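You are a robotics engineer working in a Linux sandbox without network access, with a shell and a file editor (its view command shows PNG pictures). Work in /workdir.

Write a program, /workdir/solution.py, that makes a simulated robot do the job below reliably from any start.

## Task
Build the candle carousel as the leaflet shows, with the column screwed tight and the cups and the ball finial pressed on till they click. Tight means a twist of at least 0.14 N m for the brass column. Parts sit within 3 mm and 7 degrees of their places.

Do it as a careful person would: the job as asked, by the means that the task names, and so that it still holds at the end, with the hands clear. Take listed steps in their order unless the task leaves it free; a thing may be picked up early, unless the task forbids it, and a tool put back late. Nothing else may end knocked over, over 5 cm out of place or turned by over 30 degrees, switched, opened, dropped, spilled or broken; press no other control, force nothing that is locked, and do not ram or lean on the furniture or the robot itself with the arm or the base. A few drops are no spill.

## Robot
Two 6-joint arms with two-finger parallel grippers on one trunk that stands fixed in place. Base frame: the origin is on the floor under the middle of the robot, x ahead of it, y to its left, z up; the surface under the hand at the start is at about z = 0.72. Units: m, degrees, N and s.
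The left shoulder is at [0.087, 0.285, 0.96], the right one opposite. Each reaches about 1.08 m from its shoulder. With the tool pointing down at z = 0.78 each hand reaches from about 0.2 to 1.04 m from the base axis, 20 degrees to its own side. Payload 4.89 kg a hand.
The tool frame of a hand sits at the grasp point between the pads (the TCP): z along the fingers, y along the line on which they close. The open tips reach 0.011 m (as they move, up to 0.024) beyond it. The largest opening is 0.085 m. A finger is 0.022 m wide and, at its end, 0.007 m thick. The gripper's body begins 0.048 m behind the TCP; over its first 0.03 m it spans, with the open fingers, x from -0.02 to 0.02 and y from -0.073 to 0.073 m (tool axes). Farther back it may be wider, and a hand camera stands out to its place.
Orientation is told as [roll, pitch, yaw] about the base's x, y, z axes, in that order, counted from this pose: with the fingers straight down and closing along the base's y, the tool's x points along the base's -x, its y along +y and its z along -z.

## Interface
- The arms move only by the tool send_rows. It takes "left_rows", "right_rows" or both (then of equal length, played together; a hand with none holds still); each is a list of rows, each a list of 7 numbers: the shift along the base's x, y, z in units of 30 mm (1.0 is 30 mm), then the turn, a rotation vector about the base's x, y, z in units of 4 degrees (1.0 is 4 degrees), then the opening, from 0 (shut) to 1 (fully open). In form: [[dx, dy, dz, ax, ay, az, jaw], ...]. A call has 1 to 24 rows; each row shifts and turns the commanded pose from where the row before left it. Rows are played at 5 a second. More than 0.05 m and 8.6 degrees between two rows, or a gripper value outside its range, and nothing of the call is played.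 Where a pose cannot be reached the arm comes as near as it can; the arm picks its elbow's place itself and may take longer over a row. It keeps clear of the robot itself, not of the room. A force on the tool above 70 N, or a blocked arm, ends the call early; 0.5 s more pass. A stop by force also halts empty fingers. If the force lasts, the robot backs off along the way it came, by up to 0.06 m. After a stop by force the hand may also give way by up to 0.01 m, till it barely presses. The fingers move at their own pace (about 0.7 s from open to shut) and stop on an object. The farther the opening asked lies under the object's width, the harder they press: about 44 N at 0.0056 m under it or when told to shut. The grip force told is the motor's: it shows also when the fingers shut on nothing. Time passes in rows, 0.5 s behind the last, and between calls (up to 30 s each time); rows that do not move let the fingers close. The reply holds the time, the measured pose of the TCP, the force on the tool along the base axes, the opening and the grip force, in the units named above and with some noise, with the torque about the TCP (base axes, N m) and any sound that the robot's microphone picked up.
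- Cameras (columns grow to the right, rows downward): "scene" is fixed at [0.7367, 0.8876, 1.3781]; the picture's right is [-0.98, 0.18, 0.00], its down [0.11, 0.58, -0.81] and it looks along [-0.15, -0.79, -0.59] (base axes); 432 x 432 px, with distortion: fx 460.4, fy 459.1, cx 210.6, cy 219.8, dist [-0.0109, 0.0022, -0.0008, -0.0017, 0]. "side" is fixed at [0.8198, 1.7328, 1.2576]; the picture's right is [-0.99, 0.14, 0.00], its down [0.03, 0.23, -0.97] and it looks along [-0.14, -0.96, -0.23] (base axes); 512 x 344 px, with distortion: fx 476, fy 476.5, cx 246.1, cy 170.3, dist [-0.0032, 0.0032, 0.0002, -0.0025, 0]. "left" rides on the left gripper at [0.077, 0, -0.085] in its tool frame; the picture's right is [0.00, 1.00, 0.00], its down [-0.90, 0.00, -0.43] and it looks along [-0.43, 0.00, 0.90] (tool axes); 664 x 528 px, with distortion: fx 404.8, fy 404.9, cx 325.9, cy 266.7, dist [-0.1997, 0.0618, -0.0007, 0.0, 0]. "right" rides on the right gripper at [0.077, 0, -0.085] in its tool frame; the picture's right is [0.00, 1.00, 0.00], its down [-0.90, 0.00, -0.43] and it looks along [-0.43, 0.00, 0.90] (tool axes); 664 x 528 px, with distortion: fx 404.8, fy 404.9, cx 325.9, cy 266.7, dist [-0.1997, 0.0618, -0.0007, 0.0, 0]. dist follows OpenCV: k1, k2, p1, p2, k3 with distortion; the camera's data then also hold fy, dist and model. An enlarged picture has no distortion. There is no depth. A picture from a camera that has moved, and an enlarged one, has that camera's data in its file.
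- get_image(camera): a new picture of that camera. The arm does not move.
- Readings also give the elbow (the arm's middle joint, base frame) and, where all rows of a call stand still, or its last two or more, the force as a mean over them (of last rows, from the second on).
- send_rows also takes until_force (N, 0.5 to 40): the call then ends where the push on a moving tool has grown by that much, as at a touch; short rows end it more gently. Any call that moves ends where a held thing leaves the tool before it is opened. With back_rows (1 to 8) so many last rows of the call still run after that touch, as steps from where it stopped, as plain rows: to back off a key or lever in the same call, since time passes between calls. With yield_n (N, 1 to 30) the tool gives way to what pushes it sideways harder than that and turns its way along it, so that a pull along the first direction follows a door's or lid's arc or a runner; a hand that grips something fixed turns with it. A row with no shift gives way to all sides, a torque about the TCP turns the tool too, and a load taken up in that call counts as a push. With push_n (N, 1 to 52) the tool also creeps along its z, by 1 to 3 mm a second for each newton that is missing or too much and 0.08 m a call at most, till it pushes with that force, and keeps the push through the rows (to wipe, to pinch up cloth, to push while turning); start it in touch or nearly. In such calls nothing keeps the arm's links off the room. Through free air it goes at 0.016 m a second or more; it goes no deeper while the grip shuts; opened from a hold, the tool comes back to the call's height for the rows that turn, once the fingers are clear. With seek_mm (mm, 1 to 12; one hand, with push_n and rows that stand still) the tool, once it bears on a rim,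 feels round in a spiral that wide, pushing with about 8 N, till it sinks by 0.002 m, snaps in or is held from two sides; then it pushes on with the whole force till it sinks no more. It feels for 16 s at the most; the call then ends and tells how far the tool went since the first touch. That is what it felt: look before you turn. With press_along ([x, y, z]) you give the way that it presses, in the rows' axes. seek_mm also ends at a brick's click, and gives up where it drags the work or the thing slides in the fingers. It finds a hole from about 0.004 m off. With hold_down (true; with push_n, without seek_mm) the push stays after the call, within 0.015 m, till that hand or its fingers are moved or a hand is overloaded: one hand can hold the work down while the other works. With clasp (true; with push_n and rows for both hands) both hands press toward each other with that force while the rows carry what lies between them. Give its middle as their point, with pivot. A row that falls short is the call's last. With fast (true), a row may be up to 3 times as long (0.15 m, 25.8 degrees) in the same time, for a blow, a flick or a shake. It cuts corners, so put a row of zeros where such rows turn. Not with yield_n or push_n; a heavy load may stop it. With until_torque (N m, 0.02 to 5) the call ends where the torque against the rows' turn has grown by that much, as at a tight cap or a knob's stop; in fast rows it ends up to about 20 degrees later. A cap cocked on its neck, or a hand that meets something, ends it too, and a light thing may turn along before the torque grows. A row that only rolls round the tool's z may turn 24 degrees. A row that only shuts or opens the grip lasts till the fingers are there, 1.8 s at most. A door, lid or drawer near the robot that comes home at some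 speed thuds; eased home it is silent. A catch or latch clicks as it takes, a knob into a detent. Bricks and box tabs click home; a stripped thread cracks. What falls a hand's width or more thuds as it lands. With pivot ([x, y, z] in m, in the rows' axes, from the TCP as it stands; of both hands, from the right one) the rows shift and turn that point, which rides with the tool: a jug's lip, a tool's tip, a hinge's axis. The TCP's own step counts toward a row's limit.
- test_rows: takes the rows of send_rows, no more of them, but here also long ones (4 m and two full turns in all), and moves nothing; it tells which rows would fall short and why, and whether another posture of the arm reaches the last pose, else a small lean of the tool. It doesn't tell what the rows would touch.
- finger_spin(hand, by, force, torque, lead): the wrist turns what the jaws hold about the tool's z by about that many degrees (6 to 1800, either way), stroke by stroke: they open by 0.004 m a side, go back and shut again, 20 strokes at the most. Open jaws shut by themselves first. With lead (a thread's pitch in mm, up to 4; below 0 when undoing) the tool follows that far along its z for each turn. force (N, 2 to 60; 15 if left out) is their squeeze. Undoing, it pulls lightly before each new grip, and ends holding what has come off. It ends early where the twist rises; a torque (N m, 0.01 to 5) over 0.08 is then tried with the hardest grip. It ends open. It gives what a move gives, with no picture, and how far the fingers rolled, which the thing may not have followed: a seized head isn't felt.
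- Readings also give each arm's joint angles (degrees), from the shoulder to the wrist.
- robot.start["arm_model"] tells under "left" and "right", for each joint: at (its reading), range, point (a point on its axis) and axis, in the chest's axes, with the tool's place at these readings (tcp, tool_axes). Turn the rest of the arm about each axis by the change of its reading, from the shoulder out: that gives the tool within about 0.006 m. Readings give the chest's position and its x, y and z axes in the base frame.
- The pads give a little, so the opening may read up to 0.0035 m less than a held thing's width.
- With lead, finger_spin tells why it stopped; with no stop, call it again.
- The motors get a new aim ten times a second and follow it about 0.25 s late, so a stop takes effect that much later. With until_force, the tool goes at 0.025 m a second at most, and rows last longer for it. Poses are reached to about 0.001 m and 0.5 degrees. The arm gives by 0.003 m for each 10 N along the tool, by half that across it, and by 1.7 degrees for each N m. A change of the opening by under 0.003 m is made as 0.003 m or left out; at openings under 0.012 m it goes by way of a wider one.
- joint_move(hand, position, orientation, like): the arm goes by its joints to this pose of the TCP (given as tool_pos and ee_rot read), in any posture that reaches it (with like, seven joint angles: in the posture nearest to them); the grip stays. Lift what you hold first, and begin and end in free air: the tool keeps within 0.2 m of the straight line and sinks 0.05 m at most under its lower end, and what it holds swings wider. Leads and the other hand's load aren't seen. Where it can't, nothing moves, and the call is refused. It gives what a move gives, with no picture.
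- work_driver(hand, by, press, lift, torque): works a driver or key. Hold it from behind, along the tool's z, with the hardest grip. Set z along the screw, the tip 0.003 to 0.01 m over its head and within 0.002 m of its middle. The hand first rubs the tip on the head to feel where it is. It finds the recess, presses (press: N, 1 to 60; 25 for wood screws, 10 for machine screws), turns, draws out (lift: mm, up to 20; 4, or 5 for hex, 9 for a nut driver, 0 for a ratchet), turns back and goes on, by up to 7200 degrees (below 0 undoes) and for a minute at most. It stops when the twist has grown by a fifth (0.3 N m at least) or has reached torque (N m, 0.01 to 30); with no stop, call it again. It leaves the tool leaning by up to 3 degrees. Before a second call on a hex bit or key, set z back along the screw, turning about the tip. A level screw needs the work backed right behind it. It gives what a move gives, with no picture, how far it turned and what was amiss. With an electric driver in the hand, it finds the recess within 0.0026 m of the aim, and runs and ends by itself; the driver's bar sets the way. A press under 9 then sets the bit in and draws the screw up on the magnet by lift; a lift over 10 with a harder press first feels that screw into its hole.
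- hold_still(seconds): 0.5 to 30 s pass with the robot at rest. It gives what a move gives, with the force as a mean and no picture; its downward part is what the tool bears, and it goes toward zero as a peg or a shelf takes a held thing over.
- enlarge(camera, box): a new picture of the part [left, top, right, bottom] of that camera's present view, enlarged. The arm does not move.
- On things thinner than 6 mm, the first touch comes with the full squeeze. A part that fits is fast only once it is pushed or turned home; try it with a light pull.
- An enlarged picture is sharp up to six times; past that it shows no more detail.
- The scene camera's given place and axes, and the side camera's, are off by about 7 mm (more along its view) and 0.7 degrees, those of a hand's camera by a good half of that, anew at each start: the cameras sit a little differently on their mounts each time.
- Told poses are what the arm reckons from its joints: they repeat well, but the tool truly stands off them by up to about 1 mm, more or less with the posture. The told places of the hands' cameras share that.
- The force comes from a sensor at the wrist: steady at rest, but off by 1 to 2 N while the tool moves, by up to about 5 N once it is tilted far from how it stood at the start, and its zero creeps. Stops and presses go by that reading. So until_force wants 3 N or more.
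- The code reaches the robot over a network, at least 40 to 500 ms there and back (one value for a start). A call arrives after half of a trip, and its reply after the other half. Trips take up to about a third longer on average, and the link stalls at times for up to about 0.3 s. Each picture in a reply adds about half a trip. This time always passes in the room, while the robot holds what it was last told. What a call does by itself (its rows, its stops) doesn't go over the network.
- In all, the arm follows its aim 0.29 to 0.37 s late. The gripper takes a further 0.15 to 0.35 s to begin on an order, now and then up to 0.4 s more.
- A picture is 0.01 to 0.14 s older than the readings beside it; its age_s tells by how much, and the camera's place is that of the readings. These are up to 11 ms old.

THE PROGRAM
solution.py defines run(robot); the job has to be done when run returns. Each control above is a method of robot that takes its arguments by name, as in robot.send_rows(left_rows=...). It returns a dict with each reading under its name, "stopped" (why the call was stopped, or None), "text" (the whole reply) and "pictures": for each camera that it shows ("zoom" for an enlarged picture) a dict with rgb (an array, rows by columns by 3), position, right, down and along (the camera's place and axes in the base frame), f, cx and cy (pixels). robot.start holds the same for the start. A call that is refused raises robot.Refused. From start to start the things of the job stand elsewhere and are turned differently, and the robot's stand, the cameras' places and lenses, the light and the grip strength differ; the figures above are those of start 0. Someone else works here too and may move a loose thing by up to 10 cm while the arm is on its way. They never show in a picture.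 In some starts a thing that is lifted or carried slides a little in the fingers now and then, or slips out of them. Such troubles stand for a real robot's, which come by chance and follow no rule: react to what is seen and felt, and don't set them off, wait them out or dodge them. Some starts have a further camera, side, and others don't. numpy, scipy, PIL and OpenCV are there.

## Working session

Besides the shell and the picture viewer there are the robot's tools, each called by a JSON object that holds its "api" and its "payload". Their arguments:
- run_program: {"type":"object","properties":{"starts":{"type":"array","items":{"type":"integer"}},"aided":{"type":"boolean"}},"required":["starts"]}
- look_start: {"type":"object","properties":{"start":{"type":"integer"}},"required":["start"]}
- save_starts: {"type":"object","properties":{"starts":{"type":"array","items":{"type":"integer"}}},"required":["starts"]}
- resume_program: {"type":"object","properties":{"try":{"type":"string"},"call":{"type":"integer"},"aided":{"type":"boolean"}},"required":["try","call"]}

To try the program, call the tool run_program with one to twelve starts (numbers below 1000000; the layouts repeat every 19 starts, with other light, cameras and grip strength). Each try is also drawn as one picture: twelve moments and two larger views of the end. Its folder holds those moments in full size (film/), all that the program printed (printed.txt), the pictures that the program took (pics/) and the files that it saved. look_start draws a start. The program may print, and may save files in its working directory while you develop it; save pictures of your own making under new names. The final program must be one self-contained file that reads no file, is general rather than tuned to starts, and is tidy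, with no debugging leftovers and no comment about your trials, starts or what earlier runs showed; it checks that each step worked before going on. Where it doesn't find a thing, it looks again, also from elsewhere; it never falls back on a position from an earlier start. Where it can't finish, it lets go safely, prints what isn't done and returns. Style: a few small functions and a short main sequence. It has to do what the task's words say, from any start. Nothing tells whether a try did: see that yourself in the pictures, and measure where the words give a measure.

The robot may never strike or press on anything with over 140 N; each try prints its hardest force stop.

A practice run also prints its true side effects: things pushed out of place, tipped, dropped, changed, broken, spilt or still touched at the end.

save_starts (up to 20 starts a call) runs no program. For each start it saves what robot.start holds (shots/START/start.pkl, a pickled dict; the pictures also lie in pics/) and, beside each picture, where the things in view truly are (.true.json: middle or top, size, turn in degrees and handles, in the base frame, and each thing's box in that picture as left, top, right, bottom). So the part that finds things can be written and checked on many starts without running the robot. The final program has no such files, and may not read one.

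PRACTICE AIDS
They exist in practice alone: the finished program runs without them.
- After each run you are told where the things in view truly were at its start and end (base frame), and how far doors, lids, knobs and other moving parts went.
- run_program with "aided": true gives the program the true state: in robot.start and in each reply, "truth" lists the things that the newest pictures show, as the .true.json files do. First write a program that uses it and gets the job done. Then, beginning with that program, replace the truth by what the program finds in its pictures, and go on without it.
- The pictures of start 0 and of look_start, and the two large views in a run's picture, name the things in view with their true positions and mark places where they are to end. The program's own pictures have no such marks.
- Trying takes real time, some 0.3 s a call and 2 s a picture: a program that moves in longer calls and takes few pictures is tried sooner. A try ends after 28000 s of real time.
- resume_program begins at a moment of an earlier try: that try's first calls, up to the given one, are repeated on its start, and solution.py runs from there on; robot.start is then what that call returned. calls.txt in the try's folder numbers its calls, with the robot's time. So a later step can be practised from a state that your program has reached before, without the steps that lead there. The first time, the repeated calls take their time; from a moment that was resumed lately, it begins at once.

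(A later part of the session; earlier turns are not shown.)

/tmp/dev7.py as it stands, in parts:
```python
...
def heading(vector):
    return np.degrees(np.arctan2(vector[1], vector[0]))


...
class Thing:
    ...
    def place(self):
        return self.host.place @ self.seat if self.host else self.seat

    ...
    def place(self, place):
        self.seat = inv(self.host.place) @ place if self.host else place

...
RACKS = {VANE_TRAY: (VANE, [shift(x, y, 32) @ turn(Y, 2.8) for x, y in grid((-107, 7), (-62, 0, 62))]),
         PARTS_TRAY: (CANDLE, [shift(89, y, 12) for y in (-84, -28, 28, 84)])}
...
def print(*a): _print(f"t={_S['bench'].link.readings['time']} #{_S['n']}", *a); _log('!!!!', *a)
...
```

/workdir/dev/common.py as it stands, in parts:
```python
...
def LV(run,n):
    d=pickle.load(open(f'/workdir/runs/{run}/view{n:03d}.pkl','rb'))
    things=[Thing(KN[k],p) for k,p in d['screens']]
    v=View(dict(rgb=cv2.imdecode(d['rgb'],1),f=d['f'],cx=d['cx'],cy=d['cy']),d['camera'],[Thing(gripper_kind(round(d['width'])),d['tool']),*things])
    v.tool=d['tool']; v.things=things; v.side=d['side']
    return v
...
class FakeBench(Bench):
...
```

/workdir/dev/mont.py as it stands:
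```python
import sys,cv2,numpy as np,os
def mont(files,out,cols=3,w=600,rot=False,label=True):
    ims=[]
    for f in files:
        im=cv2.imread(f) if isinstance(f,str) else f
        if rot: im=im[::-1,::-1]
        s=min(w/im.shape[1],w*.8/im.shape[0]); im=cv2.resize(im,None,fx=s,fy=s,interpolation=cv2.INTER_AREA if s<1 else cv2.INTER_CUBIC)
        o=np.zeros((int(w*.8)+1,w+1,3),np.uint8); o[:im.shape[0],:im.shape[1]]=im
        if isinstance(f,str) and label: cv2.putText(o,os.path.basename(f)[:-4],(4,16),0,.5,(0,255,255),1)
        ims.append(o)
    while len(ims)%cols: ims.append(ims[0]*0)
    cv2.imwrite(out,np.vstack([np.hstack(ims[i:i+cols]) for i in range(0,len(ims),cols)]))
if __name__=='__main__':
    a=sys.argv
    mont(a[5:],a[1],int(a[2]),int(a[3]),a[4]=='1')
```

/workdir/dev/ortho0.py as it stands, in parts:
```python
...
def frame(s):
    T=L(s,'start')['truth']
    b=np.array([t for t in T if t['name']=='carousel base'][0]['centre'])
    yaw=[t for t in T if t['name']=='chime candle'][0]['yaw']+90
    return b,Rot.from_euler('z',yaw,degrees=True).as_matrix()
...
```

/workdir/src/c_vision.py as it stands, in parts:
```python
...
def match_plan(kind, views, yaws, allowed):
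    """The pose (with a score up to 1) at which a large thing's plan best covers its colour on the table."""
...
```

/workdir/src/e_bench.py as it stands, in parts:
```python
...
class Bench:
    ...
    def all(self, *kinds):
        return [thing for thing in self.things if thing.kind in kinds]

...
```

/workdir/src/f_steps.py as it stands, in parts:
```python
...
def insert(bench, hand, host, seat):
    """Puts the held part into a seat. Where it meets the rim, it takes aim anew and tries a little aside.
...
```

```bash
cd /workdir && cat src/c_vision*; cat dev/common.py
```

```text
# ---------------------------------------------------------------- fitting shapes to pictures

# Scores of agreement: for a hint of a thing, for one where it is expected, for one that is searched for,
# and beyond doubt.
FAINT, SURE, FOUND, CERTAIN = 0.21, 0.33, 0.39, 0.52


def camera_of(picture):
    axes = np.column_stack([picture["right"], picture["down"], picture["along"]])
    return pose(picture["position"], Rotation.from_matrix(axes).as_matrix())


def lens_of(picture):
    matrix = [[picture["f"], 0, picture["cx"]], [0, picture.get("fy", picture["f"]), picture["cy"]], [0, 0, 1]]
    return np.array(matrix), np.array(picture.get("dist", np.zeros(5)), float)


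class View:
    """An undistorted picture with the camera's pose. Screens are the things that may hide others in it.
    Retakes show the same held part before other backgrounds; only edges that most of them have count."""

    def __init__(self, picture, camera, screens=()):
        self.rgb, self.camera, self.screens = cv2.undistort(picture["rgb"], *lens_of(picture)), camera, list(screens)
        self.f, self.centre = picture["f"], np.array([picture["cx"], picture["cy"]])
        self.size = np.array(self.rgb.shape[1::-1])
        self.lab = cv2.cvtColor(self.rgb.astype(np.float32) / 255, cv2.COLOR_RGB2Lab)
        self.blurs, self.retakes = {}, []

    @property
    def eye(self):
        return self.camera[:3, 3]

    def smooth(self, blur):
        if blur not in self.blurs:
            self.blurs[blur] = cv2.GaussianBlur(self.lab, (0, 0), blur)
        return self.blurs[blur]

    def changes(self, bands, blur):
        """How much the colour changes along bands of pixels; a band is the mean of lines that lie side by side."""
        profile = np.mean([cv2.remap(self.smooth(blur), lines.astype(np.float32), None, cv2.INTER_LINEAR,
                                     borderMode=cv2.BORDER_REPLICATE) for lines in bands], axis=0)
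        return norm(profile[:, 2:] - profile[:, :-2], axis=2)

    def project(self, points):
        local = (np.asarray(points) - self.eye) @ self.camera[:3, :3]
        depth = np.maximum(local[..., 2], 1e-3)
        return local[..., :2] / depth[..., None] * self.f + self.centre, depth

    def rays(self, pixels):
        flat = (np.asarray(pixels) - self.centre) / self.f
        return np.concatenate([flat, np.ones_like(flat[..., :1])], -1) @ self.camera[:3, :3].T

    def on_level(self, pixels, height):
        rays = self.rays(pixels)
        return self.eye + rays * ((height - self.eye[2]) / np.minimum(rays[..., 2:], -1e-3))

    def shows(self, points, owner=None):
        pixels, _ = self.project(points)
        shown = ((pixels > 3) & (pixels < self.size - 4)).all(1)
        for screen in (screen for screen in self.screens if screen is not owner):
            shape, back = screen.kind.shape, inv(screen.place)
            eye, local = moved(back, self.eye), moved(back, points)
            near = shown & (norm(np.cross(unit(local - eye), shape.middle - eye), axis=1) < shape.radius)
            if near.any():
                shown[near] = ~shape.hides(eye, local[near])
        return shown

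    def edges(self, thing, place):
        """The points of a thing's edges that would show: in space, in the picture, and their normals there."""
        shape = thing.kind.shape
        points, along = shape.edges(moved(inv(place), self.eye), min(shape.radius / 40, 1 * MM + shape.radius / 200))
        points, along = moved(place, points), along @ place[:3, :3].T
        shown = self.shows(points, thing)
        points, along = points[shown], along[shown]
        pixels, _ = self.project(points)
        tangents = unit(self.project(points + 0.1 * MM * along)[0] - pixels)
        return points, pixels, tangents[:, ::-1] * (-1, 1)


class Probe:
    """The picture's edges that lie across the edges of a thing at this place, within reach of them."""

    def __init__(self, view, thing, place, reach):
        self.view = view
        self.points, pixels, normals = view.edges(thing, place)
        self.count = len(pixels)
        depth = view.project(self.points)[1]
        self.slope = ((normals @ view.camera[:3, :2].T)
                      - ((pixels - view.centre) * normals).sum(1)[:, None] / view.f * view.camera[:3, 2])
        scale = view.f / norm(moved(place, thing.kind.shape.middle) - view.eye)
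        self.reach = max(reach, 0.7 / scale)
        stride = max(1, min(round(self.reach * scale / 5), 4))
        half = int(np.ceil(2.5 * self.reach * scale / stride)) + 2
        offsets = np.arange(-half, half + 1) * stride
        self.strength = self.found = np.zeros((0, 1))
        if not self.count:
            return
        bands = [(pixels + aside * normals[:, ::-1] * (1, -1))[:, None] + normals[:, None] * offsets[:, None]
                 for aside in (-1.5 * stride, 0, 1.5 * stride)]
        changes = [shot.changes(bands, 0.9 * stride) for shot in (view, *view.retakes)]
        change = np.median(changes, axis=0) if view.retakes else changes[0]
        before, here, after = change[:, :-2], change[:, 1:-1], change[:, 2:]
        peak = (here > before) & (here >= after)
        fine = np.where(peak, (after - before) / np.maximum(4 * here - 2 * before - 2 * after, 1e-6), 0)
        self.found = (offsets[2:-2] + fine * stride) * (depth / view.f)[:, None]
        self.strength = peak * np.maximum(here - 0.8, 0) / (here + 2.5)

    def match(self, shift):
        """Distance to the best edge, and its weight, once the shape's edges have shifted so far."""
        gap = self.found - shift[:, None]
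        weight = self.strength * np.exp(-0.5 * (gap / self.reach) ** 2)
        best = np.arange(self.count), weight.argmax(1)
        return self.found[best], weight[best]

    @property
    def support(self):
        return self.match(np.zeros(self.count))[1].sum()

    def by_step(self, about):
        """How the edges shift in the picture with a step (shift, rotation) about a point."""
        return np.hstack([self.slope, np.cross(self.points - about, self.slope)])


def settle(probes, jacobians, stiffness, offset):
    """The step that best lays the probed edges on the picture's, against a spring to the first guess."""
    step = np.zeros(len(offset))
    for _ in range(5):
        left, right = stiffness.copy(), -stiffness @ offset
        for probe, jacobian in zip(probes, jacobians):
            found, weight = probe.match(jacobian @ step)
            weighted = jacobian.T * weight / (3 * probe.reach) ** 2
            left, right = left + weighted @ jacobian, right + weighted @ found
        step = np.linalg.solve(left, right)
    return step


def spring(sigma, axes=np.eye(3)):
    """The stiffness for three shifts (mm) and three turns (degrees) that are expected along these axes."""
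    both = np.kron(np.eye(2), axes)
    return both @ np.diag(1 / np.r_[np.multiply(sigma[:3], MM), np.radians(sigma[3:])] ** 2) @ both.T


def fit(thing, guess, views, stiffness, reaches=(2, 1, 0.5, 0.25, 0.15), anchor=None):
    """The pose near the guess at which the thing's edges lie on those of the pictures."""
    centre = pose(thing.kind.shape.middle)
    place, anchor = guess @ centre, (guess if anchor is None else anchor) @ centre
    for reach in reaches:
        probes = [Probe(view, thing, place @ inv(centre), reach * MM) for view in views]
        jacobians = [probe.by_step(place[:3, 3]) for probe in probes]
        place = stepped(place, settle(probes, jacobians, stiffness, step_between(anchor, place)))
    return place @ inv(centre)


def agreement(thing, place, views):
    """How well the thing's edges are borne out, from 0 to 1; it takes more than a few edges to score.
    Of several views, each may be off a little in its own way."""
    slack = spring((1, 1, 0.02, 0.02, 0.02, 0.02)), (1.2, 0.6) * (len(views) > 1)
    probes = [Probe(view, thing, fit(thing, place, [view], *slack), 0.3 * MM) for view in views]
    return sum(probe.support for probe in probes) / (sum(probe.count for probe in probes) + 25)


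def locate(thing, views, *sigmas, axes=np.eye(3)):
    """The agreement and the pose of the best of several fits near a thing's pose. Each sigma tells how far off
    that pose may be, as for spring(); a later, wider one has to do clearly better."""
    centre, best = pose(thing.kind.shape.middle), (-1, thing.place)
    for rank, sigma in enumerate(sigmas):
        spans = np.r_[np.multiply(sigma[:3], MM), np.radians(sigma[3:])]
        sweeps = spans * np.repeat([1, thing.kind.shape.radius], 3) / MM
        nudges = (np.kron(np.eye(2), axes) * spans).T[sweeps > 0.9]
        reaches = np.geomspace(np.clip(sweeps.max(), 1, 3), 0.15, 6)
        for nudge in [np.zeros(6), *(share * nudge for share in (0.6, -0.6, 1.3, -1.3) for nudge in nudges)]:
            if best[0] < CERTAIN:
                guess = stepped(best[1] @ centre, nudge) @ inv(centre)
                place = fit(thing, guess, views, spring(sigma, axes), reaches, thing.place)
                best = max(best, (agreement(thing, place, views) - 0.04 * rank, place), key=lambda found: found[0])
    return best


def calibrate(base, views):
    """The error of a hand camera's mount, from its views of the base from several sides.
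    Each view's pose may also be off a little in its own way."""
    told, first, state = [view.camera for view in views], base.place, np.zeros(6 * (len(views) + 2))
    stiffness = block_diag(spring((10, 10, 0.05, 0.02, 0.02, 5)), spring((4, 4, 8, 0.5, 0.5, 0.5)),
                           *[spring((0.4, 0.4, 0.4, 0.05, 0.05, 0.05))] * len(views))
    for reach in (8, 6, 4, 3, 2, 1, 0.6, 0.4, 0.3, 0.2):
        probes = [Probe(view, base, base.place, reach * MM) for view in views]
        by_camera = [-probe.by_step(probe.view.eye) @ np.kron(np.eye(2), probe.view.camera[:3, :3]) for probe in probes]
        jacobians = [np.hstack([probe.by_step(base.place[:3, 3]), by, np.kron(which, by)])
                     for probe, by, which in zip(probes, by_camera, np.eye(len(views)))]
        state += settle(probes, jacobians, stiffness, state)
        step, error, *own_errors = state.reshape(-1, 6)
        base.place = stepped(first, step)
        for view, camera, own in zip(views, told, own_errors):
            view.camera = camera @ stepped(np.eye(4), error + own)
    return stepped(np.eye(4), error)


# ---------------------------------------------------------------- searching pictures for a shape

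def coloured(rgb, colour):
    """The mask of the pixels that may have this colour."""
    red, green, blue = np.log(cv2.GaussianBlur(rgb, (0, 0), 1) + 8.0).transpose(2, 0, 1)
    warm, yellow = red - green, green - blue
    return {"red": (warm > 0.7) & (yellow < 0.4),
            "brass": (yellow > 0.55) & (yellow - warm > 0.4) & (warm > -0.1),
            "wood": (warm > 0) & (warm < 0.6) & (yellow < 0.7),
            "green": (warm < -0.04) & (yellow > -0.03) & ((green < 4.9) | (warm < -0.15)),
            "pale": (warm > -0.04) & (yellow < 0.22),
            "brown": warm > 0}[colour]


def match_plan(kind, views, yaws, allowed):
    """The pose (with a score up to 1) at which a large thing's plan best covers its colour on the table."""
    cell = 4 * MM
    xs, ys = np.arange(-0.1, 1.45, cell), np.arange(-1, 1, cell)
    points = grid(xs, ys, [TABLE + 4 * MM])
    votes, seen = np.zeros(len(points)), np.zeros(len(points))
    for view in views:
        shown = view.shows(points)
        column, row = view.project(points[shown])[0].astype(int).T
        votes[shown] += coloured(view.rgb, kind.colour)[row, column]
        seen += shown
    cover = np.minimum(1.5 * votes / np.maximum(seen, 1), 1).reshape(len(xs), -1).astype(np.float32)
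    offsets = grid(*[np.arange(-65, 66) * cell] * 2, [0])
    usable, best = allowed(points), (-1, np.eye(4))
    for yaw in yaws:
        x, y, _ = moved(turn(Z, -yaw), offsets).T / MM
        plan = np.zeros(len(offsets), np.float32)
        for value, (x0, x1), (y0, y1) in PLANS[kind]:
            plan[(x0 < x) & (x < x1) & (y0 < y) & (y < y1)] = value
        scores = cv2.filter2D(cover, -1, plan.reshape(131, 131) / plan.clip(0).sum()).ravel() * usable
        if scores.max() > best[0]:
            best = scores.max(), pose([*points[scores.argmax(), :2], TABLE]) @ turn(Z, yaw)
    return best


def find_trays(views, yaws):
    """The two trays, and the frame between them whose x leads away from the robot, across the bench."""
    pairs = []
    for first, second in itertools.permutations(RACKS):
        score, place = match_plan(first, views, yaws, lambda points: True)
        other_score, other = match_plan(second, views, yaws,
                                        lambda points: np.abs(norm(points - place[:3, 3], axis=1) - 0.55) < 0.25)
        pairs.append((min(score, other_score), Thing(first, place), Thing(second, other)))
    score, one, other = max(pairs, key=lambda pair: pair[0])
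    if score < FAINT:
        raise Trouble("the two green trays are not in sight")
    middle, across = (one.place + other.place)[:3, 3] / 2, np.cross((one.place - other.place)[:3, 3], Z)
    return [one, other], pose(middle) @ turn(Z, heading(across * np.sign(across @ middle)))


def edge_maps(view, shrink, known):
    """For twelve directions, how near each pixel is to an edge that the known things don't explain."""
    lab = cv2.resize(view.smooth(round(0.6 / shrink, 1)), None, fx=shrink, fy=shrink, interpolation=cv2.INTER_AREA)
    down, right = np.gradient(lab, axis=(0, 1))
    maps = np.stack([norm(right * np.cos(a) + down * np.sin(a), axis=2) for a in np.arange(12) * np.pi / 12])
    top = maps.max(0) + 1e-6
    maps = (maps / top) ** 12 * top ** 2 / (top ** 2 + 1.5 ** 2)
    unexplained = np.ones(top.shape, np.uint8)
    for thing in known:
        corners = view.project(thing.corners)[0] * shrink
        for face in np.clip(corners, -1e4, 1e4)[thing.kind.shape.faces].astype(np.int32):
            cv2.fillConvexPoly(unexplained, face, 0)
    maps *= cv2.erode(unexplained, np.ones((3, 3)))
    maps = [cv2.blur(cv2.dilate(one, np.ones((3, 3))), (3, 3)) for one in maps.astype(np.float32)]
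    return np.pad(maps, ((0, 0), (1, 1), (1, 1)), constant_values=0.15)


def guesses(kind, rest, view, ground, known):
    """Poses (with a score) in which a thing resting so would explain edges of the picture.

    ground(points) gives the height on which it would rest there, or nan where it can't be."""
    shape = kind.shape
    slack = np.clip(shape.radius / 35, 1.3 * MM, 4 * MM)
    spot = moved(rest, kind.spot)
    distance = (view.eye[2] - TABLE - spot[2]) / max(-view.rays(view.size / 2)[2], 0.3)
    shrink = min(1.0, 1.3 * distance / (view.f * slack))
    maps = edge_maps(view, shrink, known)
    mask = cv2.dilate(coloured(view.rgb, kind.colour).astype(np.uint8), np.ones((5, 5)))
    cells = grid(np.arange(1, maps.shape[2] - 3, 2), np.arange(1, maps.shape[1] - 3, 2))
    pixels = (cells + 0.5) / shrink - 0.5
    heights = ground(view.on_level(pixels, TABLE + spot[2]))
    keep = np.isfinite(heights) & (mask[pixels[:, 1].astype(int), pixels[:, 0].astype(int)] > 0)
    cells, spots = cells[keep], view.on_level(pixels[keep], heights[keep, None] + spot[2])
    tile = np.clip(4 * slack * distance / np.ptp(moved(rest, shape.points)[:, 2]), 10 * MM, 100 * MM)
    tiles = np.floor(spots[:, :2] / tile) @ (1, 1000)
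    span = (kind.repeat or 1) if abs(rest[2, 2]) > 0.99 else 360
    for members in (np.flatnonzero(tiles == number) for number in np.unique(tiles)):
        centre, scored = spots[members].mean(0), []
        for yaw in np.arange(0, span, np.clip(np.degrees(4 * slack / shape.radius), 6, 15)):
            place = pose(centre - spot) @ turn(Z, yaw) @ rest
            points, along = shape.edges(moved(inv(place), view.eye), shape.radius / 8)
            at = view.project(moved(place, points))[0]
            tangent = view.project(moved(place, points + 0.1 * MM * along))[0] - at
            bins = np.round(np.arctan2(tangent[:, 0], -tangent[:, 1]) * 12 / np.pi).astype(int) % 12
            at = cells[members, None] + 1 + np.round((at - view.project(centre)[0]) * shrink).astype(int)
            scores = maps[bins, at[..., 1].clip(0, maps.shape[1] - 1), at[..., 0].clip(0, maps.shape[2] - 1)].mean(1)
            scored.append((scores.max(), pose(spots[members[scores.argmax()]] - centre) @ place))
        yield from sorted(scored, key=lambda guess: -guess[0])[:2]


def views_of(point, views):
    return [view for view in views if np.all(np.abs(view.project(point)[0] / view.size - 0.5) < 0.5)]


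def search(kind, rests, views, ground, known, tries):
    """Things of a kind that may lie in about one of these ways, with their merit, the best first.
    One that would be mostly hidden has little merit."""
    found = sorted((guess for view, rest in itertools.product(views, rests)
                    for guess in guesses(kind, rest, view, ground, known)), key=lambda guess: -guess[0])
    loose, reach = ((6, 6, 4, 10, 10, 10), 3) if kind in KIT else ((15, 15, 15, 0.01, 0.01, 8), 8)
    tried, fitted = [], []
    for score, place in found:
        if len(tried) == tries or score < 0.5 * found[0][0]:
            break
        if any(np.abs(moved(place, kind.shape.points[::5]) - moved(other, kind.shape.points[::5])).max() < 6 * MM
               for other in tried):
            continue
        tried.append(place)
        thing, seen = Thing(kind, place), views_of(moved(place, kind.spot), views)
        askew = fit(thing, place, seen, spring(loose), np.geomspace(reach, 0.5, reach + 1))
        flat = fit(thing, askew, seen, spring((15, 15, 0.1, 0.2, 0.2, 15)), (1.5, 1, 0.5), place)
        scores = agreement(thing, flat, seen), agreement(thing, askew, seen) - 0.07
        thing.place, thing.doubt = (flat, 0.3) if scores[0] > scores[1] else (askew, 2)
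        in_sight = max((view.shows(thing.cloud).mean() for view in seen), default=0)
        fitted.append((max(scores) * min(1, 2 * in_sight), thing))
    return sorted(fitted, key=lambda result: -result[0])
import sys,pickle,glob,os
sys.path.insert(0,'/workdir/dev')
for _f in sorted(glob.glob('/workdir/src/*.py')): exec(compile(open(_f).read(),_f,'exec'))
from ortho0 import L,frame
from mont import mont
np.set_printoptions(precision=3,suppress=True,linewidth=170)
def overlay(view,things,k=1.,step=2):
    im=cv2.resize(view.rgb[...,::-1],None,fx=k,fy=k,interpolation=cv2.INTER_CUBIC)
    for t in things:
        for p in view.edges(t,t.place)[1][::step]:
            cv2.circle(im,tuple(((p+.5)*k*16-8).astype(int)),14,(255,255,0),-1,cv2.LINE_AA,4)
    return im
KN={k.name:k for k in (*KIT,BASE,VANE_TRAY,PARTS_TRAY,LEAFLET)}
def LV(run,n):
    d=pickle.load(open(f'/workdir/runs/{run}/view{n:03d}.pkl','rb'))
    things=[Thing(KN[k],p) for k,p in d['screens']]
    v=View(dict(rgb=cv2.imdecode(d['rgb'],1),f=d['f'],cx=d['cx'],cy=d['cy']),d['camera'],[Thing(gripper_kind(round(d['width'])),d['tool']),*things])
    v.tool=d['tool']; v.things=things; v.side=d['side']
    return v
def of(v,kind): return [t for t in v.things if t.kind is kind]
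def desc(p): return np.r_[p[:3,3]*1e3, heading(p[:3,0]), angle(p[:3,2],Z)].round(2)
class FakeBench(Bench):
    def __init__(self,run,state=None):
        state=state or sorted(glob.glob(f'/workdir/runs/{run}/state*.pkl'))[0]
        s=pickle.load(open(state if '/' in str(state) else f'/workdir/runs/{run}/state{state:04d}.pkl','rb'))
        self.frame=s['frame']; self.s=s
        self.things=[Thing(KN[d[0]],d[1]) for d in s['things']]
        for t,d in zip(self.things,s['things']): t.host,t.doubt,t.fast=None if d[2] is None else self.things[d[2]],d[3],d[4]
        self.base=self.all(BASE)[0]
        self.hands=[]
        for side,d in zip(HANDS,s['hands']):
            h=Hand.__new__(Hand); h.side=side; h.arm=Arm(side,np.array([0,0,.96])); h.held=None
            h.mount,h.mount_error,h.opening,h.lens,h.picture_size=d
            h.link=type('L',(),{})(); h.link.readings={side+'_joint angles':list(np.insert(PARKED,2,0))}
            self.hands.append(h)
        self.active=self.hands[s['active']]
def sweep_views(run,b,ns,correct=True):
    views=[LV(run,n) for n in ns]
    for v in views:
        if correct: v.camera=v.camera@b.hands[HANDS.index(v.side)].mount_error
        v.screens[1:]=b.things
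    return views
def surveys(run):
    """(first view number of the sweep, state call before it) for every survey in a run's log."""
    import re
    out=[]; last=None; call=None
    L=open(f'/workdir/runs/{run}/log.txt').read().split('\n'); trouble=False
    for l in L:
        m=re.match(r'== .* call (\d+)',l)
        if m and os.path.exists(f'/workdir/runs/{run}/state{int(m[1]):04d}.pkl'): call=int(m[1])
        if l.startswith('!!!! Trouble'): trouble=True
        m=re.match(r'   v(\d+) (base|hub)',l)
        if m and trouble and call: out.append((int(m[1])-5,call)); trouble=False
    return out
```

{"api": "run_program", "payload": {"starts": [99]}}

```text
start 99: the program ran to its end; ended at 1290 s after 546 calls; force stops 0; side effects: none; picture: runs/039_start99/film.png
truly, at the start (base frame, m): carousel base middle [0.681, 0.132, 0.737], turned -137.0 degrees; chime candle middle [0.981, 0.276, 0.771], turned -135.0 degrees; chime candle middle [0.942, 0.236, 0.771], turned -135.0 degrees; chime candle middle [0.902, 0.197, 0.771], turned -135.0 degrees; chime candle middle [0.863, 0.157, 0.771], turned -135.0 degrees; fan hub middle [1.01, 0.416, 0.729], turned -57.0 degrees; fan vane middle [0.553, 0.036, 0.731], turned -167.0 degrees; fan vane middle [0.473, -0.027, 0.752], turned -45.0 degrees; fan vane middle [0.429, -0.071, 0.752], turned -45.0 degrees; fan vane middle [0.624, -0.056, 0.731], turned -154.0 degrees; fan vane middle [0.364, -0.11, 0.727], turned 145.0 degrees; fan vane middle [0.454, -0.194, 0.731], turned -136.0 degrees; brass column middle [0.872, 0.377, 0.812], turned -135.0 degrees; candle cup middle [0.933, 0.325, 0.743], turned -135.0 degrees; candle cup middle [0.893, 0.285, 0.743], turned -135.0 degrees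; candle cup middle [0.853, 0.246, 0.743], turned -135.0 degrees
truly, at the end (base frame, m): carousel base middle [0.683, 0.13, 0.737], turned -139.0 degrees; chime candle middle [0.626, 0.134, 0.794], turned -95.0 degrees; chime candle middle [0.678, 0.074, 0.794], turned -109.0 degrees; chime candle middle [0.739, 0.126, 0.794], turned 161.0 degrees; chime candle middle [0.687, 0.186, 0.794], turned -109.0 degrees; fan hub middle [0.683, 0.13, 0.884], turned -21.0 degrees; fan vane middle [0.638, 0.094, 0.895], turned -141.0 degrees; fan vane middle [0.736, 0.11, 0.895], turned -21.0 degrees; fan vane middle [0.673, 0.187, 0.895], turned 99.0 degrees; fan vane middle [0.629, 0.151, 0.895], turned 159.0 degrees; fan vane middle [0.692, 0.074, 0.895], turned -81.0 degrees; fan vane middle [0.727, 0.166, 0.895], turned 39.0 degrees; brass column middle [0.683, 0.13, 0.824], turned -146.0 degrees; candle cup middle [0.626, 0.134, 0.755], turned -154.0 degrees; candle cup middle [0.687, 0.187, 0.755], turned -139.0 degrees; candle cup middle [0.739, 0.126, 0.755], turned -137.0 degrees
t=1167.2 #498 rim vane -0.9
t=1289.3 #546 The carousel is built.
```

View /workdir/runs/039_start99/film.png

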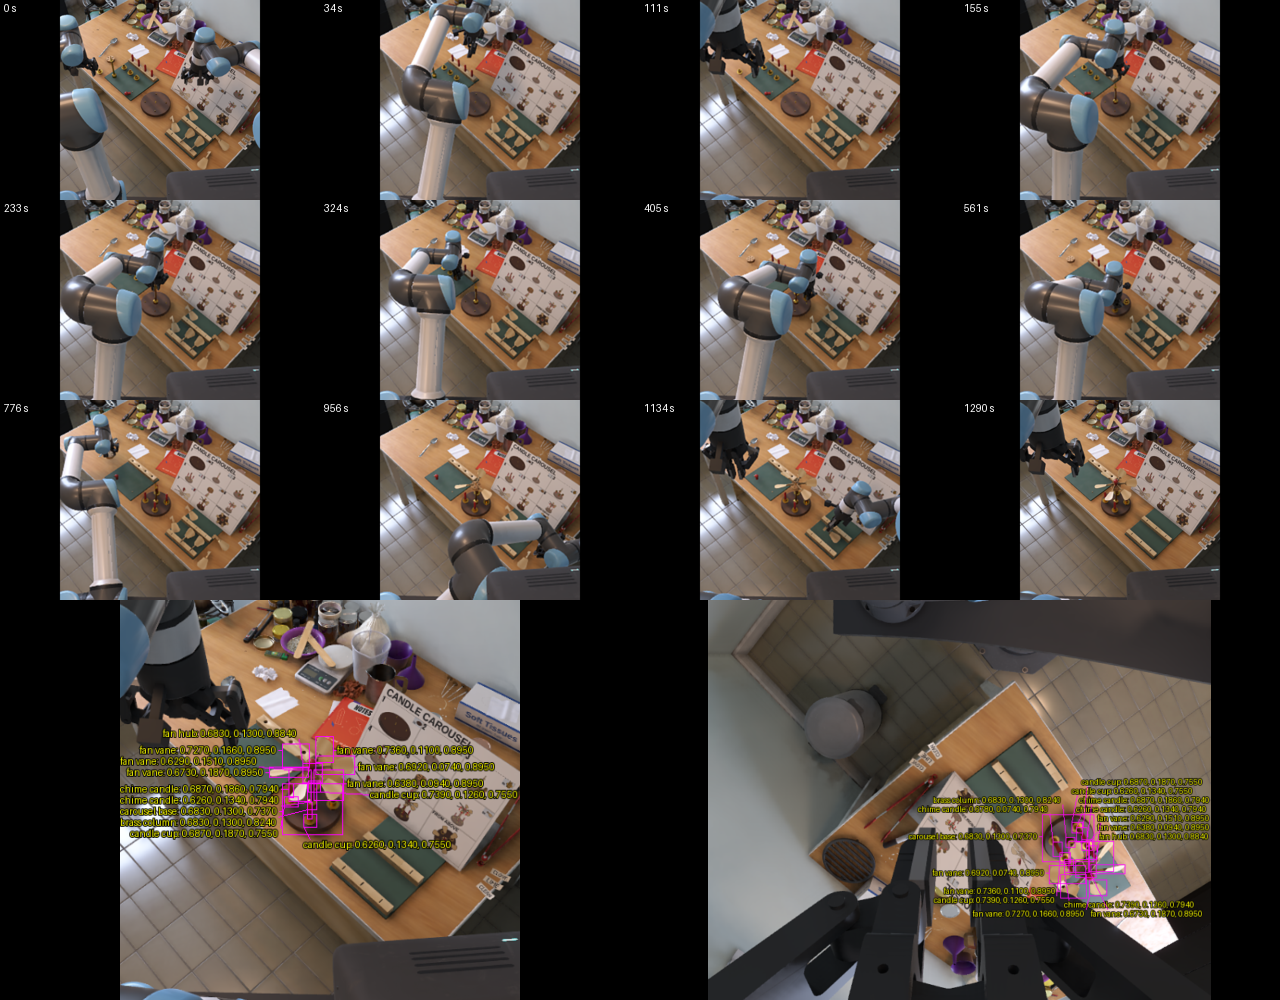

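```bash
cd /workdir; grep -n -A70 "== fast column" runs/039_start99/log.txt | cut -c1-190 | head -90; cat dev/debug.py | head -100
```

```text
64:== fast column call 50 t=151.9 cpu=45
65-   v20 column a=0.62 d=[ 0.06  0.52 -0.  ] r=[-0.01 -0.    0.  ] at=[680.59 132.36 745.  ] 0.0s
66-   v21 column a=0.55 d=[-0.23 -0.35 -0.  ] r=[0. 0. 0.] at=[680.35 132.01 745.  ] 0.0s
67-    #56 t=166.3 {'until_force': 6} p=[0.6805, 0.1312, 0.8817] F=[-0.1, 0.4, -0.1] Tz=-0.01 w=0.0303  
68-    #58 t=175.8 {'push_n': 13, 'until_torque': 0.1} p=[0.6804, 0.132, 0.881] F=[-3.5, 5.8, 14.3] Tz=0.02 w=0.0177  
69-    #59 t=181.8 {'push_n': 13, 'until_torque': 0.09} p=[0.6812, 0.1318, 0.8803] F=[0.2, 4.3, 12.1] Tz=0.01 w=0.0177  
70-   v22 column a=0.53 d=[ 0.34 -0.3  -0.  ] r=[ 0.  0. -0.] at=[680.69 131.71 745.  ] 0.0s
71-    #66 t=194.0 {'until_force': 6} p=[0.6807, 0.1313, 0.8812] F=[0.0, 0.1, 0.1] Tz=-0.01 w=0.0303  
72-    #68 t=201.7 {'push_n': 13, 'until_torque': 0.1} p=[0.6804, 0.1319, 0.8804] F=[-2.7, 1.7, 13.1] Tz=0.01 w=0.0177  
73-    #69 t=207.7 {'push_n': 13, 'until_torque': 0.1} p=[0.6813, 0.1319, 0.8801] F=[-0.7, 1.6, 12.2] Tz=0.03 w=0.0177  
74-   v23 column a=0.52 d=[ 0.26 -0.55 -0.  ] r=[-0.  0.  0.] at=[680.95 131.17 745.  ] 0.4s
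75-    #75 t=218.8 {'until_force': 6} p=[0.6811, 0.131, 0.8808] F=[0.5, -0.1, 0.1] Tz=-0.01 w=0.0303  
76-    #77 t=227.2 {'push_n': 13, 'until_torque': 0.1} p=[0.6807, 0.1316, 0.8807] F=[-3.1, 5.2, 13.3] Tz=0.0 w=0.0171  
77-    #78 t=233.3 {'push_n': 13, 'until_torque': 0.1} p=[0.6814, 0.1316, 0.8799] F=[-0.2, 4.4, 12.1] Tz=0.01 w=0.0171  
78-   v24 column a=0.52 d=[ 0.19 -0.26 -0.  ] r=[ 0. -0. -0.] at=[681.15 130.91 745.  ] 0.4s
79-    #85 t=245.8 {'until_force': 6} p=[0.6811, 0.1302, 0.8807] F=[-0.5, 0.3, -0.5] Tz=-0.02 w=0.0303  
80-    #87 t=253.6 {'push_n': 13, 'until_torque': 0.1} p=[0.68, 0.1316, 0.8803] F=[-6.5, 5.8, 13.3] Tz=0.01 w=0.0177  
81-    #88 t=259.6 {'push_n': 13, 'until_torque': 0.1} p=[0.683, 0.1317, 0.8796] F=[4.1, 3.4, 11.6] Tz=0.01 w=0.0177  
82-   v25 column a=0.49 d=[ 1.12 -0.58 -0.  ] r=[ 0. -0. -0.] at=[682.26 130.33 745.  ] 0.4s
83-    #95 t=272.1 {'until_force': 6} p=[0.6821, 0.1298, 0.8808] F=[-0.3, 0.3, -0.6] Tz=-0.01 w=0.0303  
84-    #97 t=280.0 {'push_n': 13, 'until_torque': 0.1} p=[0.6817, 0.1307, 0.8804] F=[-6.7, 5.8, 12.3] Tz=0.03 w=0.0177  
85-    #98 t=283.8 {'push_n': 13, 'until_torque': 0.08} p=[0.6825, 0.1313, 0.88] F=[-0.1, 1.0, 0.9] Tz=-0.12 w=0.0177  row 14 (left hand): the torque grew by the amount asked
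86-   v26 column a=0.49 d=[ 0.57 -0.58 -0.  ] r=[-0.  0.  0.] at=[682.84 129.75 745.  ] 0.4s
87-    #102 t=291.6 {'until_force': 6} p=[0.683, 0.1294, 0.8715] F=[0.0, 0.2, -0.1] Tz=0.0 w=0.0303  
88-    #103 t=293.8 {'until_force': 5} p=[0.6829, 0.1295, 0.8596] F=[-1.2, 0.9, 1.1] Tz=0.02 w=0.0303  row 6 (left hand): touch
89-    #105 t=296.9 {'push_n': 20} p=[0.6831, 0.1295, 0.8594] F=[0.6, 0.9, 12.1] Tz=0.13 w=0.0183  
90-    #106 t=298.3 {'push_n': 20} p=[0.6831, 0.1294, 0.8594] F=[-0.7, 1.5, 17.6] Tz=0.15 w=0.0183  
91-    #107 t=299.6 {'push_n': 20} p=[0.6831, 0.1294, 0.8593] F=[-1.8, 1.8, 20.4] Tz=0.17 w=0.0183  
92-    #108 t=301.1 {'push_n': 20} p=[0.6831, 0.1295, 0.8593] F=[-1.9, 1.7, 20.3] Tz=0.2 w=0.0183  
93-    #109 t=302.5 {'push_n': 20} p=[0.6831, 0.1293, 0.8593] F=[-1.4, 1.7, 18.3] Tz=0.21 w=0.0183  
94-    #110 t=303.8 {'push_n': 20} p=[0.6831, 0.1293, 0.8593] F=[-1.6, 2.3, 20.4] Tz=0.23 w=0.0183  
95-== cup call 115 t=312.1 cpu=47
96-  pick cup cost 12 left at [852.65 245.31 743.05] part tilt 0 doubt 0.3 tool tilt 0 hold tilt 0 lean 0 cpu=50
97-   v27 cup a=0.71 d=[ 0.35 -0.11  0.15] r=[0.1  0.06 0.01] at=[852.98 245.23 728.2 ] 0.1s
98-    #119 t=323.6 {'until_force': 6} p=[0.8529, 0.2451, 0.7679] F=[-0.1, 0.2, -0.5] Tz=0.01 w=0.0279  
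99-   v30 cup a=0.66 d=[-0.01  0.67 -0.14] r=[ 0.11  0.45 -0.01] at=[739.54 126.94 773.53] 0.1s
100-   v31 base a=0.48 d=[-1.18  0.29  0.  ] r=[ 0.   0.  -2.1] at=[681.65 130.04 720.  ] 1.0s
101-   v31 base a=0.48 d=[-0.  0.  0.] r=[ 0.    0.   -0.01] at=[681.65 130.04 720.01] 0.5s
102-    #130 t=345.1 {'until_force': 6} p=[0.7386, 0.1264, 0.7956] F=[0.0, -0.4, -0.5] Tz=0.02 w=0.018  
103-    #131 t=346.9 {'until_force': 6} p=[0.7391, 0.1262, 0.7921] F=[0.0, 0.0, 0.0] Tz=0.01 w=0.018  
104-    #132 t=349.6 {'until_force': 6} p=[0.7387, 0.1261, 0.7816] F=[-0.3, -0.2, 1.5] Tz=0.0 w=0.018  row 9 (left hand): touch
105-  inserted, left [-0.03  0.13  1.53] calls 3
106-   v32 cup a=0.70 d=[0.31 0.3  0.23] r=[0.04 0.05 0.02] at=[738.35 125.95 741.53] 0.1s
107-== fast cup call 135 t=353.1 cpu=53
108-   v33 cup a=0.68 d=[0.36 0.06 0.  ] r=[ 0. -0. -0.] at=[738.4  125.71 741.3 ] 0.1s
109-    #139 t=363.7 {'until_force': 6} p=[0.7393, 0.1254, 0.7947] F=[-0.1, 0.0, 1.0] Tz=0.0 w=0.0  row 4 (left hand): touch
110-    #140 t=365.9 {'push_n': 15} p=[0.7396, 0.1252, 0.7945] F=[-3.8, 1.4, 14.2] Tz=0.01 w=0.0  
111-    #141 t=368.0 {'push_n': 24} p=[0.7395, 0.1251, 0.7943] F=[-4.0, 2.0, 23.6] Tz=0.0 w=0.0  
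112-    #142 t=370.1 {'push_n': 32} p=[0.7391, 0.1253, 0.7933] F=[-5.6, 2.8, 32.4] Tz=0.02 w=0.0 {'heard': 'snap'} 
113-== cup call 146 t=376.0 cpu=53
114-  pick cup cost 13 left at [902.92 466.83 735.  ] part tilt 0 doubt 0.3 tool tilt 0 hold tilt 0 lean 0 cpu=55
115-   v34 cup a=0.59 d=[-0.16 -0.16  0.05] r=[-0.12 -0.05 -0.  ] at=[902.77 466.65 720.05] 0.1s
116-    #151 t=391.4 {'until_force': 6} p=[0.9026, 0.4663, 0.7601] F=[0.4, 0.2, 0.0] Tz=0.01 w=0.0267  
117-   v37 cup a=0.67 d=[-0.24  0.62  0.02] r=[-0.    0.13 -0.01] at=[677.5   73.86 774.27] 0.1s
118-   v38 base a=0.55 d=[-0.05 -0.19  0.  ] r=[ 0.    0.   -0.15] at=[681.95 129.92 720.01] 0.0s
119-   v38 base a=0.55 d=[-0. -0.  0.] r=[ 0.  0. -0.] at=[681.95 129.92 720.01] 0.0s
120-    #163 t=416.5 {'until_force': 6} p=[0.6783, 0.0731, 0.7955] F=[0.4, 0.2, -0.9] Tz=0.01 w=0.018  
121-    #164 t=418.0 {'until_force': 6} p=[0.6779, 0.0736, 0.7917] F=[0.0, 0.9, -0.2] Tz=0.0 w=0.018  
122-    #165 t=420.8 {'until_force': 6} p=[0.6781, 0.0735, 0.7815] F=[0.7, 0.6, 1.0] Tz=0.01 w=0.018  row 9 (left hand): touch
123-  inserted, left [ 0.02 -0.2   1.27] calls 3
124-   v39 cup a=0.70 d=[ 0.17 -0.11  0.15] r=[ 0.02  0.02 -0.04] at=[677.57  73.42 741.45] 0.1s
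125-== fast cup call 168 t=424.7 cpu=57
126-   v40 cup a=0.70 d=[ 0.18 -0.14  0.  ] r=[-0. -0.  0.] at=[677.59  73.39 741.31] 0.1s
127-    #172 t=434.2 {'until_force': 6} p=[0.6776, 0.0737, 0.7949] F=[0.1, -0.2, 0.6] Tz=-0.01 w=0.0  row 4 (left hand): touch
128-    #173 t=436.4 {'push_n': 15} p=[0.6783, 0.0738, 0.794] F=[-3.9, 1.9, 14.3] Tz=0.0 w=0.0  
129-    #174 t=438.5 {'push_n': 24} p=[0.6775, 0.074, 0.7935] F=[-6.6, 3.0, 24.9] Tz=0.01 w=0.0 {'heard': 'snap'} 
130-== cup call 177 t=443.0 cpu=58
131-  pick cup cost 13 left at [892.39 284.74 743.03] part tilt 0 doubt 0.3 tool tilt 0 hold tilt 0 lean 0 cpu=59
132-   v41 cup a=0.70 d=[-0.09  0.06  0.03] r=[0.05 0.03 0.03] at=[892.29 284.82 728.06] 0.1s
133-    #181 t=455.6 {'until_force': 6} p=[0.8919, 0.2846, 0.768] F=[0.3, 0.4, -0.1] Tz=0.01 w=0.0267  
134-   v44 cup a=0.59 d=[ 0.2   0.5  -0.04] r=[ 0.51  0.28 -0.01] at=[685.82 185.97 772.83] 0.1s


# ---- development hooks (not part of the final program)
import pickle as _pk, time as _time, os as _os, traceback as _tb
np.set_printoptions(precision=2, suppress=True, linewidth=200)
_S = dict(n=0, views=0, bench=None)
_KINDS = {k.name: k for k in (*KIT, BASE, VANE_TRAY, PARTS_TRAY, LEAFLET)}
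_out = open('log.txt', 'w', buffering=1)
_print = print
def _log(*a): _print(*a, file=_out)
def print(*a): _print(f"t={_S['bench'].link.readings['time']} #{_S['n']}", *a); _log('!!!!', *a)
_call = Link.call
def _logged(self, control, **a):
    r = _call(self, control, **a); _S['n'] += 1
    opts = {k: v for k, v in a.items() if not k.endswith('_rows') and k != 'press_along'}
    extra = {k: v for k, v in r.items() if not k.startswith(('left', 'right', 'chest', 'time', 'text', 'stopped', 'pictures'))}
    if control == 'send_rows' and (opts or r.get('stopped') or extra):
        side = a.get('hand') or next((k[:-5] for k in a if k.endswith('_rows')), 'left')
        why = (r.get('stopped') or '').replace('the force on the tool changed by as much as was asked', 'touch').split(';')[0].replace('stopped in ', '')
        _log(f"    #{_S['n']} t={r.get('time')} {opts} p={r.get(side + '_tool_pos')} F={r.get(side + '_force')} Tz={r.get(side + '_ft_torque')[2]} w={r.get(side + '_width')} {extra or ''} {why[:200]}")
    if 'thud' in str(extra) or 'crack' in str(extra): print('heard', extra)
    return r
Link.call = _logged
_follow = Hand.follow
def _followed(self, path):
    try: _follow(self, path)
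    except Trouble:
        _log('  follow: joints', self.joints, 'goal', self.arm.solve(path[-1]), 'miss', step_between(self.pose, path[-1]) * ([1e3] * 3 + [57] * 3), 'F', self.reading('force'), [l for l in self.link.readings['text'].split('\n') if not l.startswith(('left', 'right', 'chest', 'time'))])
        if _STOP == 'follow':
            st = step_between(self.pose, path[-1])
            print(self.link.call('test_rows', **{self.side + '_rows': [[*st[:3] / .03, *np.degrees(st[3:]) / 4, .5]]}))
            for c in ('scene', 'side'): cv2.imwrite(c + '.png', self.link.call('get_image', camera=c)['pictures'][c]['rgb'][..., ::-1])
            raise SystemExit
        raise
Hand.follow = _followed
_snap = Hand.snap
def _saved(self, points, margin, screens):
    v = _snap(self, points, margin, screens); _S['views'] += 1; v.number = _S['views']
    _pk.dump(dict(rgb=cv2.imencode('.png', v.rgb)[1], f=v.f, cx=v.centre[0], cy=v.centre[1], camera=v.camera, tool=self.pose, width=self.width, side=self.side,
                  screens=[(t.kind.name, t.place) for t in v.screens[1:]], call=_S['n']), open(f'view{v.number:03d}.pkl', 'wb'))
    return v
Hand.snap = _saved
def _overlay(v, thing, place, name):
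    im = np.ascontiguousarray(v.rgb[..., ::-1])
    for p in v.edges(thing, place)[1][::2]:
        cv2.circle(im, tuple((p * 16).astype(int)), 14, (255, 255, 0), -1, cv2.LINE_AA, 4)
    cv2.imwrite(name + '.jpg', im)
_locate = locate
def locate(thing, views, *sigmas, axes=np.eye(3)):
    t = _time.process_time(); a, p = _locate(thing, views, *sigmas, axes=axes)
    c = pose(thing.kind.shape.middle); d = step_between(thing.place @ c, p @ c)
    _log(f"   v{views[0].number} {thing.kind.name} a={a:.2f} d={d[:3] @ axes / MM} r={np.degrees(d[3:] @ axes)} at={p[:3, 3] * 1e3} {_time.process_time() - t:.1f}s")
    _overlay(views[0], thing, p, f'o{views[0].number:03d}_{thing.kind.name}')
    return a, p
_pick = pick_up
def pick_up(bench, way):
    _log(f"  pick {way.thing.kind.name} cost {way.cost:.0f} {way.hand.side} at {way.thing.spot * 1e3} part tilt {angle(way.thing.place[:3, 2], Z):.0f} doubt {way.thing.doubt} tool tilt {angle((way.thing.place @ way.approach)[:3, 2], -Z):.0f} hold tilt {angle(way.hold[:3, 2], -Z):.0f} lean {angle(way.hold[:3, 1], way.approach[:3, 1]):.0f} cpu={_time.process_time():.0f}")
    _pick(bench, way)
_lower = lower
def lower(hand, tool, depth, enough):
    n = _S['n']; h = _lower(hand, tool, depth, enough); _log('  inserted, left' if h < enough else '  rim, left', (hand.pose - tool)[:3, 3] / MM, 'calls', _S['n'] - n)
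    if not -5.5 < h < enough: print('rim', hand.held.kind.name, '%.1f' % (h - depth))
    return h
def _state(b):
    return dict(n=_S['n'], views=_S['views'], frame=b.frame, active=b.hands.index(b.active), hands=[(h.mount, h.mount_error, h.opening, h.lens, h.picture_size) for h in b.hands],
                things=[(t.kind.name, t.seat, b.things.index(t.host) if t.host else None, t.doubt, t.fast) for t in b.things])
def _restore(b, s):
    b.frame, b.active = s['frame'], b.hands[s['active']]; _S['n'], _S['views'] = s['n'], s['views']
    for h, d in zip(b.hands, s['hands']): h.mount, h.mount_error, h.opening, h.lens, h.picture_size = d
    b.things = [Thing(_KINDS[d[0]], d[1]) for d in s['things']]
    for t, d in zip(b.things, s['things']): t.host, t.doubt, t.fast = None if d[2] is None else b.things[d[2]], d[3], d[4]
    b.base = b.all(BASE)[0]; next(b.sweeps)
def _stock(b):
    _log('stock: missing', {k.name: b.missing(k) for k in KIT if b.missing(k)}, 'base', b.base.place[:3, 3] * 1e3, 'fitted', len(b.fitted(*KIT)), 'cpu %.0f' % _time.process_time())
    for t in b.loose(*KIT): _log('      ', t.kind.name, t.spot * 1e3, 'tilt %.0f' % angle(t.place[:3, 2], Z), t.doubt)
    if any(b.missing(k) for k in KIT): print('missing', {k.name: b.missing(k) for k in KIT if b.missing(k)})
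_bear = Bench.get_bearings
def _bearings(self):
    _S['bench'] = self
    if _RESUME: return _restore(self, _pk.loads(_RESUME))
    _bear(self); _stock(self)
    _log([np.r_[step_between(np.eye(4), h.mount_error)[:3] / MM, np.degrees(step_between(np.eye(4), h.mount_error)[3:])] for h in self.hands])
Bench.get_bearings = _bearings
_search = search
def search(kind, rests, views, ground, known, tries):
    t = _time.process_time(); f = _search(kind, rests, views, ground, known, tries)
    if views and kind in KIT: _log(f"   search {kind.name} x{len(rests)} v{views[0].number}+{len(views)}:", *['%.2f%s' % (s, np.r_[th.spot * 1e3, angle(th.place[:3, 2], Z), th.doubt].round().astype(int)) for s, th in distinct(f)[:4]], '%.0fs' % (_time.process_time() - t))
    return f
_examine = Bench.examine
def _examined(self, kind, point, radius, views):
    _log('  examine', kind.name, (point * 1e3).round(), radius); _examine(self, kind, point, radius, views)
Bench.examine = _examined
_rng = np.random.default_rng()
_command = Hand.command
def _chaos(self, rows, **options):
    if _CHAOS and self.held and not options and len(rows) > 2 and _S.get('drop', 0) > 0:
        k = _S['drop']; _S['drop'] -= len(rows)
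        if k <= len(rows):
            rows = [[*r, (i >= k - 1) * min(self.width + 8, 85) / 85] for i, r in enumerate(rows[:k + 3])]
            self.link.call('send_rows', **{self.side + '_rows': rows + [[0] * 6 + [rows[-1][6]]]}); self.held.place = self.pose @ self.grip
```

```bash
cd /workdir && cat > /tmp/tr.py <<'E'
import sys; sys.path.insert(0,'/workdir/dev')
from common import *
for run in sorted(os.listdir('runs')):
    if int(run[:3])<20 or not os.path.exists(f'runs/{run}/view012.pkl') or not glob.glob(f'runs/{run}/state00*.pkl'): continue
    try:
        b=FakeBench(run)
        first=3 if int(run[:3])>=39 else 1
        views=[LV(run,n) for n in range(first,first+5)]
    except Exception as e: print(run,'x',e); continue
    for v in views: del v.screens[1:]
    yaws=heading(b.frame[:3,0])+np.arange(-20,21,4)
    out=[]
    for f,s in itertools.permutations(RACKS):
        sc,pl=match_plan(f,views,yaws,lambda p:True)
        sc2,pl2=match_plan(s,views,yaws,lambda p:np.abs(norm(p-pl[:3,3],axis=1)-.55)<.25)
        ok=norm(pl[:3,3]-b.all(f)[0].place[:3,3])<.03 and norm(pl2[:3,3]-b.all(s)[0].place[:3,3])<.03
        out.append('%.2f %.2f %s'%(sc,sc2,'ok' if ok else 'BAD'))
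    print(run,*out,sep=' | ',flush=True)
E
OMP_NUM_THREADS=1 timeout 550 python /tmp/tr.py
```

```text
022_start57 | 0.67 0.82 ok | 0.82 0.67 ok
025_start49 | 0.55 0.78 ok | 0.78 0.55 ok
025_start50 | 0.66 0.82 ok | 0.82 0.66 ok
025_start51 | 0.71 0.82 ok | 0.82 0.71 ok
025_start52 | 0.65 0.78 ok | 0.78 0.65 ok
025_start53 | 0.69 0.70 ok | 0.70 0.69 ok
025_start54 | 0.66 0.83 ok | 0.83 0.66 ok
025_start55 | 0.78 0.84 ok | 0.84 0.78 ok
025_start56 | 0.71 0.79 ok | 0.79 0.71 ok
025_start66 | 0.71 0.78 ok | 0.78 0.71 ok
025_start67 | 0.74 0.84 ok | 0.84 0.74 ok
030_start68 | 0.75 0.81 ok | 0.81 0.75 ok
030_start69 | 0.71 0.86 ok | 0.86 0.71 ok
030_start70 | 0.73 0.82 ok | 0.82 0.73 ok
030_start71 | 0.72 0.79 ok | 0.79 0.72 ok
030_start72 | 0.69 0.78 ok | 0.78 0.69 ok
030_start73 | 0.67 0.82 ok | 0.82 0.67 ok
030_start74 | 0.75 0.83 ok | 0.83 0.75 ok
030_start75 | 0.72 0.79 ok | 0.79 0.72 ok
030_start85 | 0.74 0.81 ok | 0.81 0.74 ok
031_start92 | 0.68 0.83 ok | 0.83 0.68 ok
033_start76 | 0.68 0.40 ok | 0.48 0.34 BAD
033_start77 | 0.68 0.79 ok | 0.79 0.68 ok
033_start79 | 0.76 0.81 ok | 0.81 0.76 ok
033_start80 | 0.71 0.79 ok | 0.79 0.71 ok
033_start81 | 0.68 0.79 ok | 0.79 0.68 ok
033_start82 | 0.69 0.82 ok | 0.82 0.69 ok
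033_start83 | 0.46 0.30 BAD | 0.85 0.42 ok
033_start84 | 0.66 0.83 ok | 0.83 0.66 ok
033_start86 | 0.70 0.80 ok | 0.80 0.70 ok
039_start99 | 0.68 0.78 ok | 0.78 0.68 ok
```

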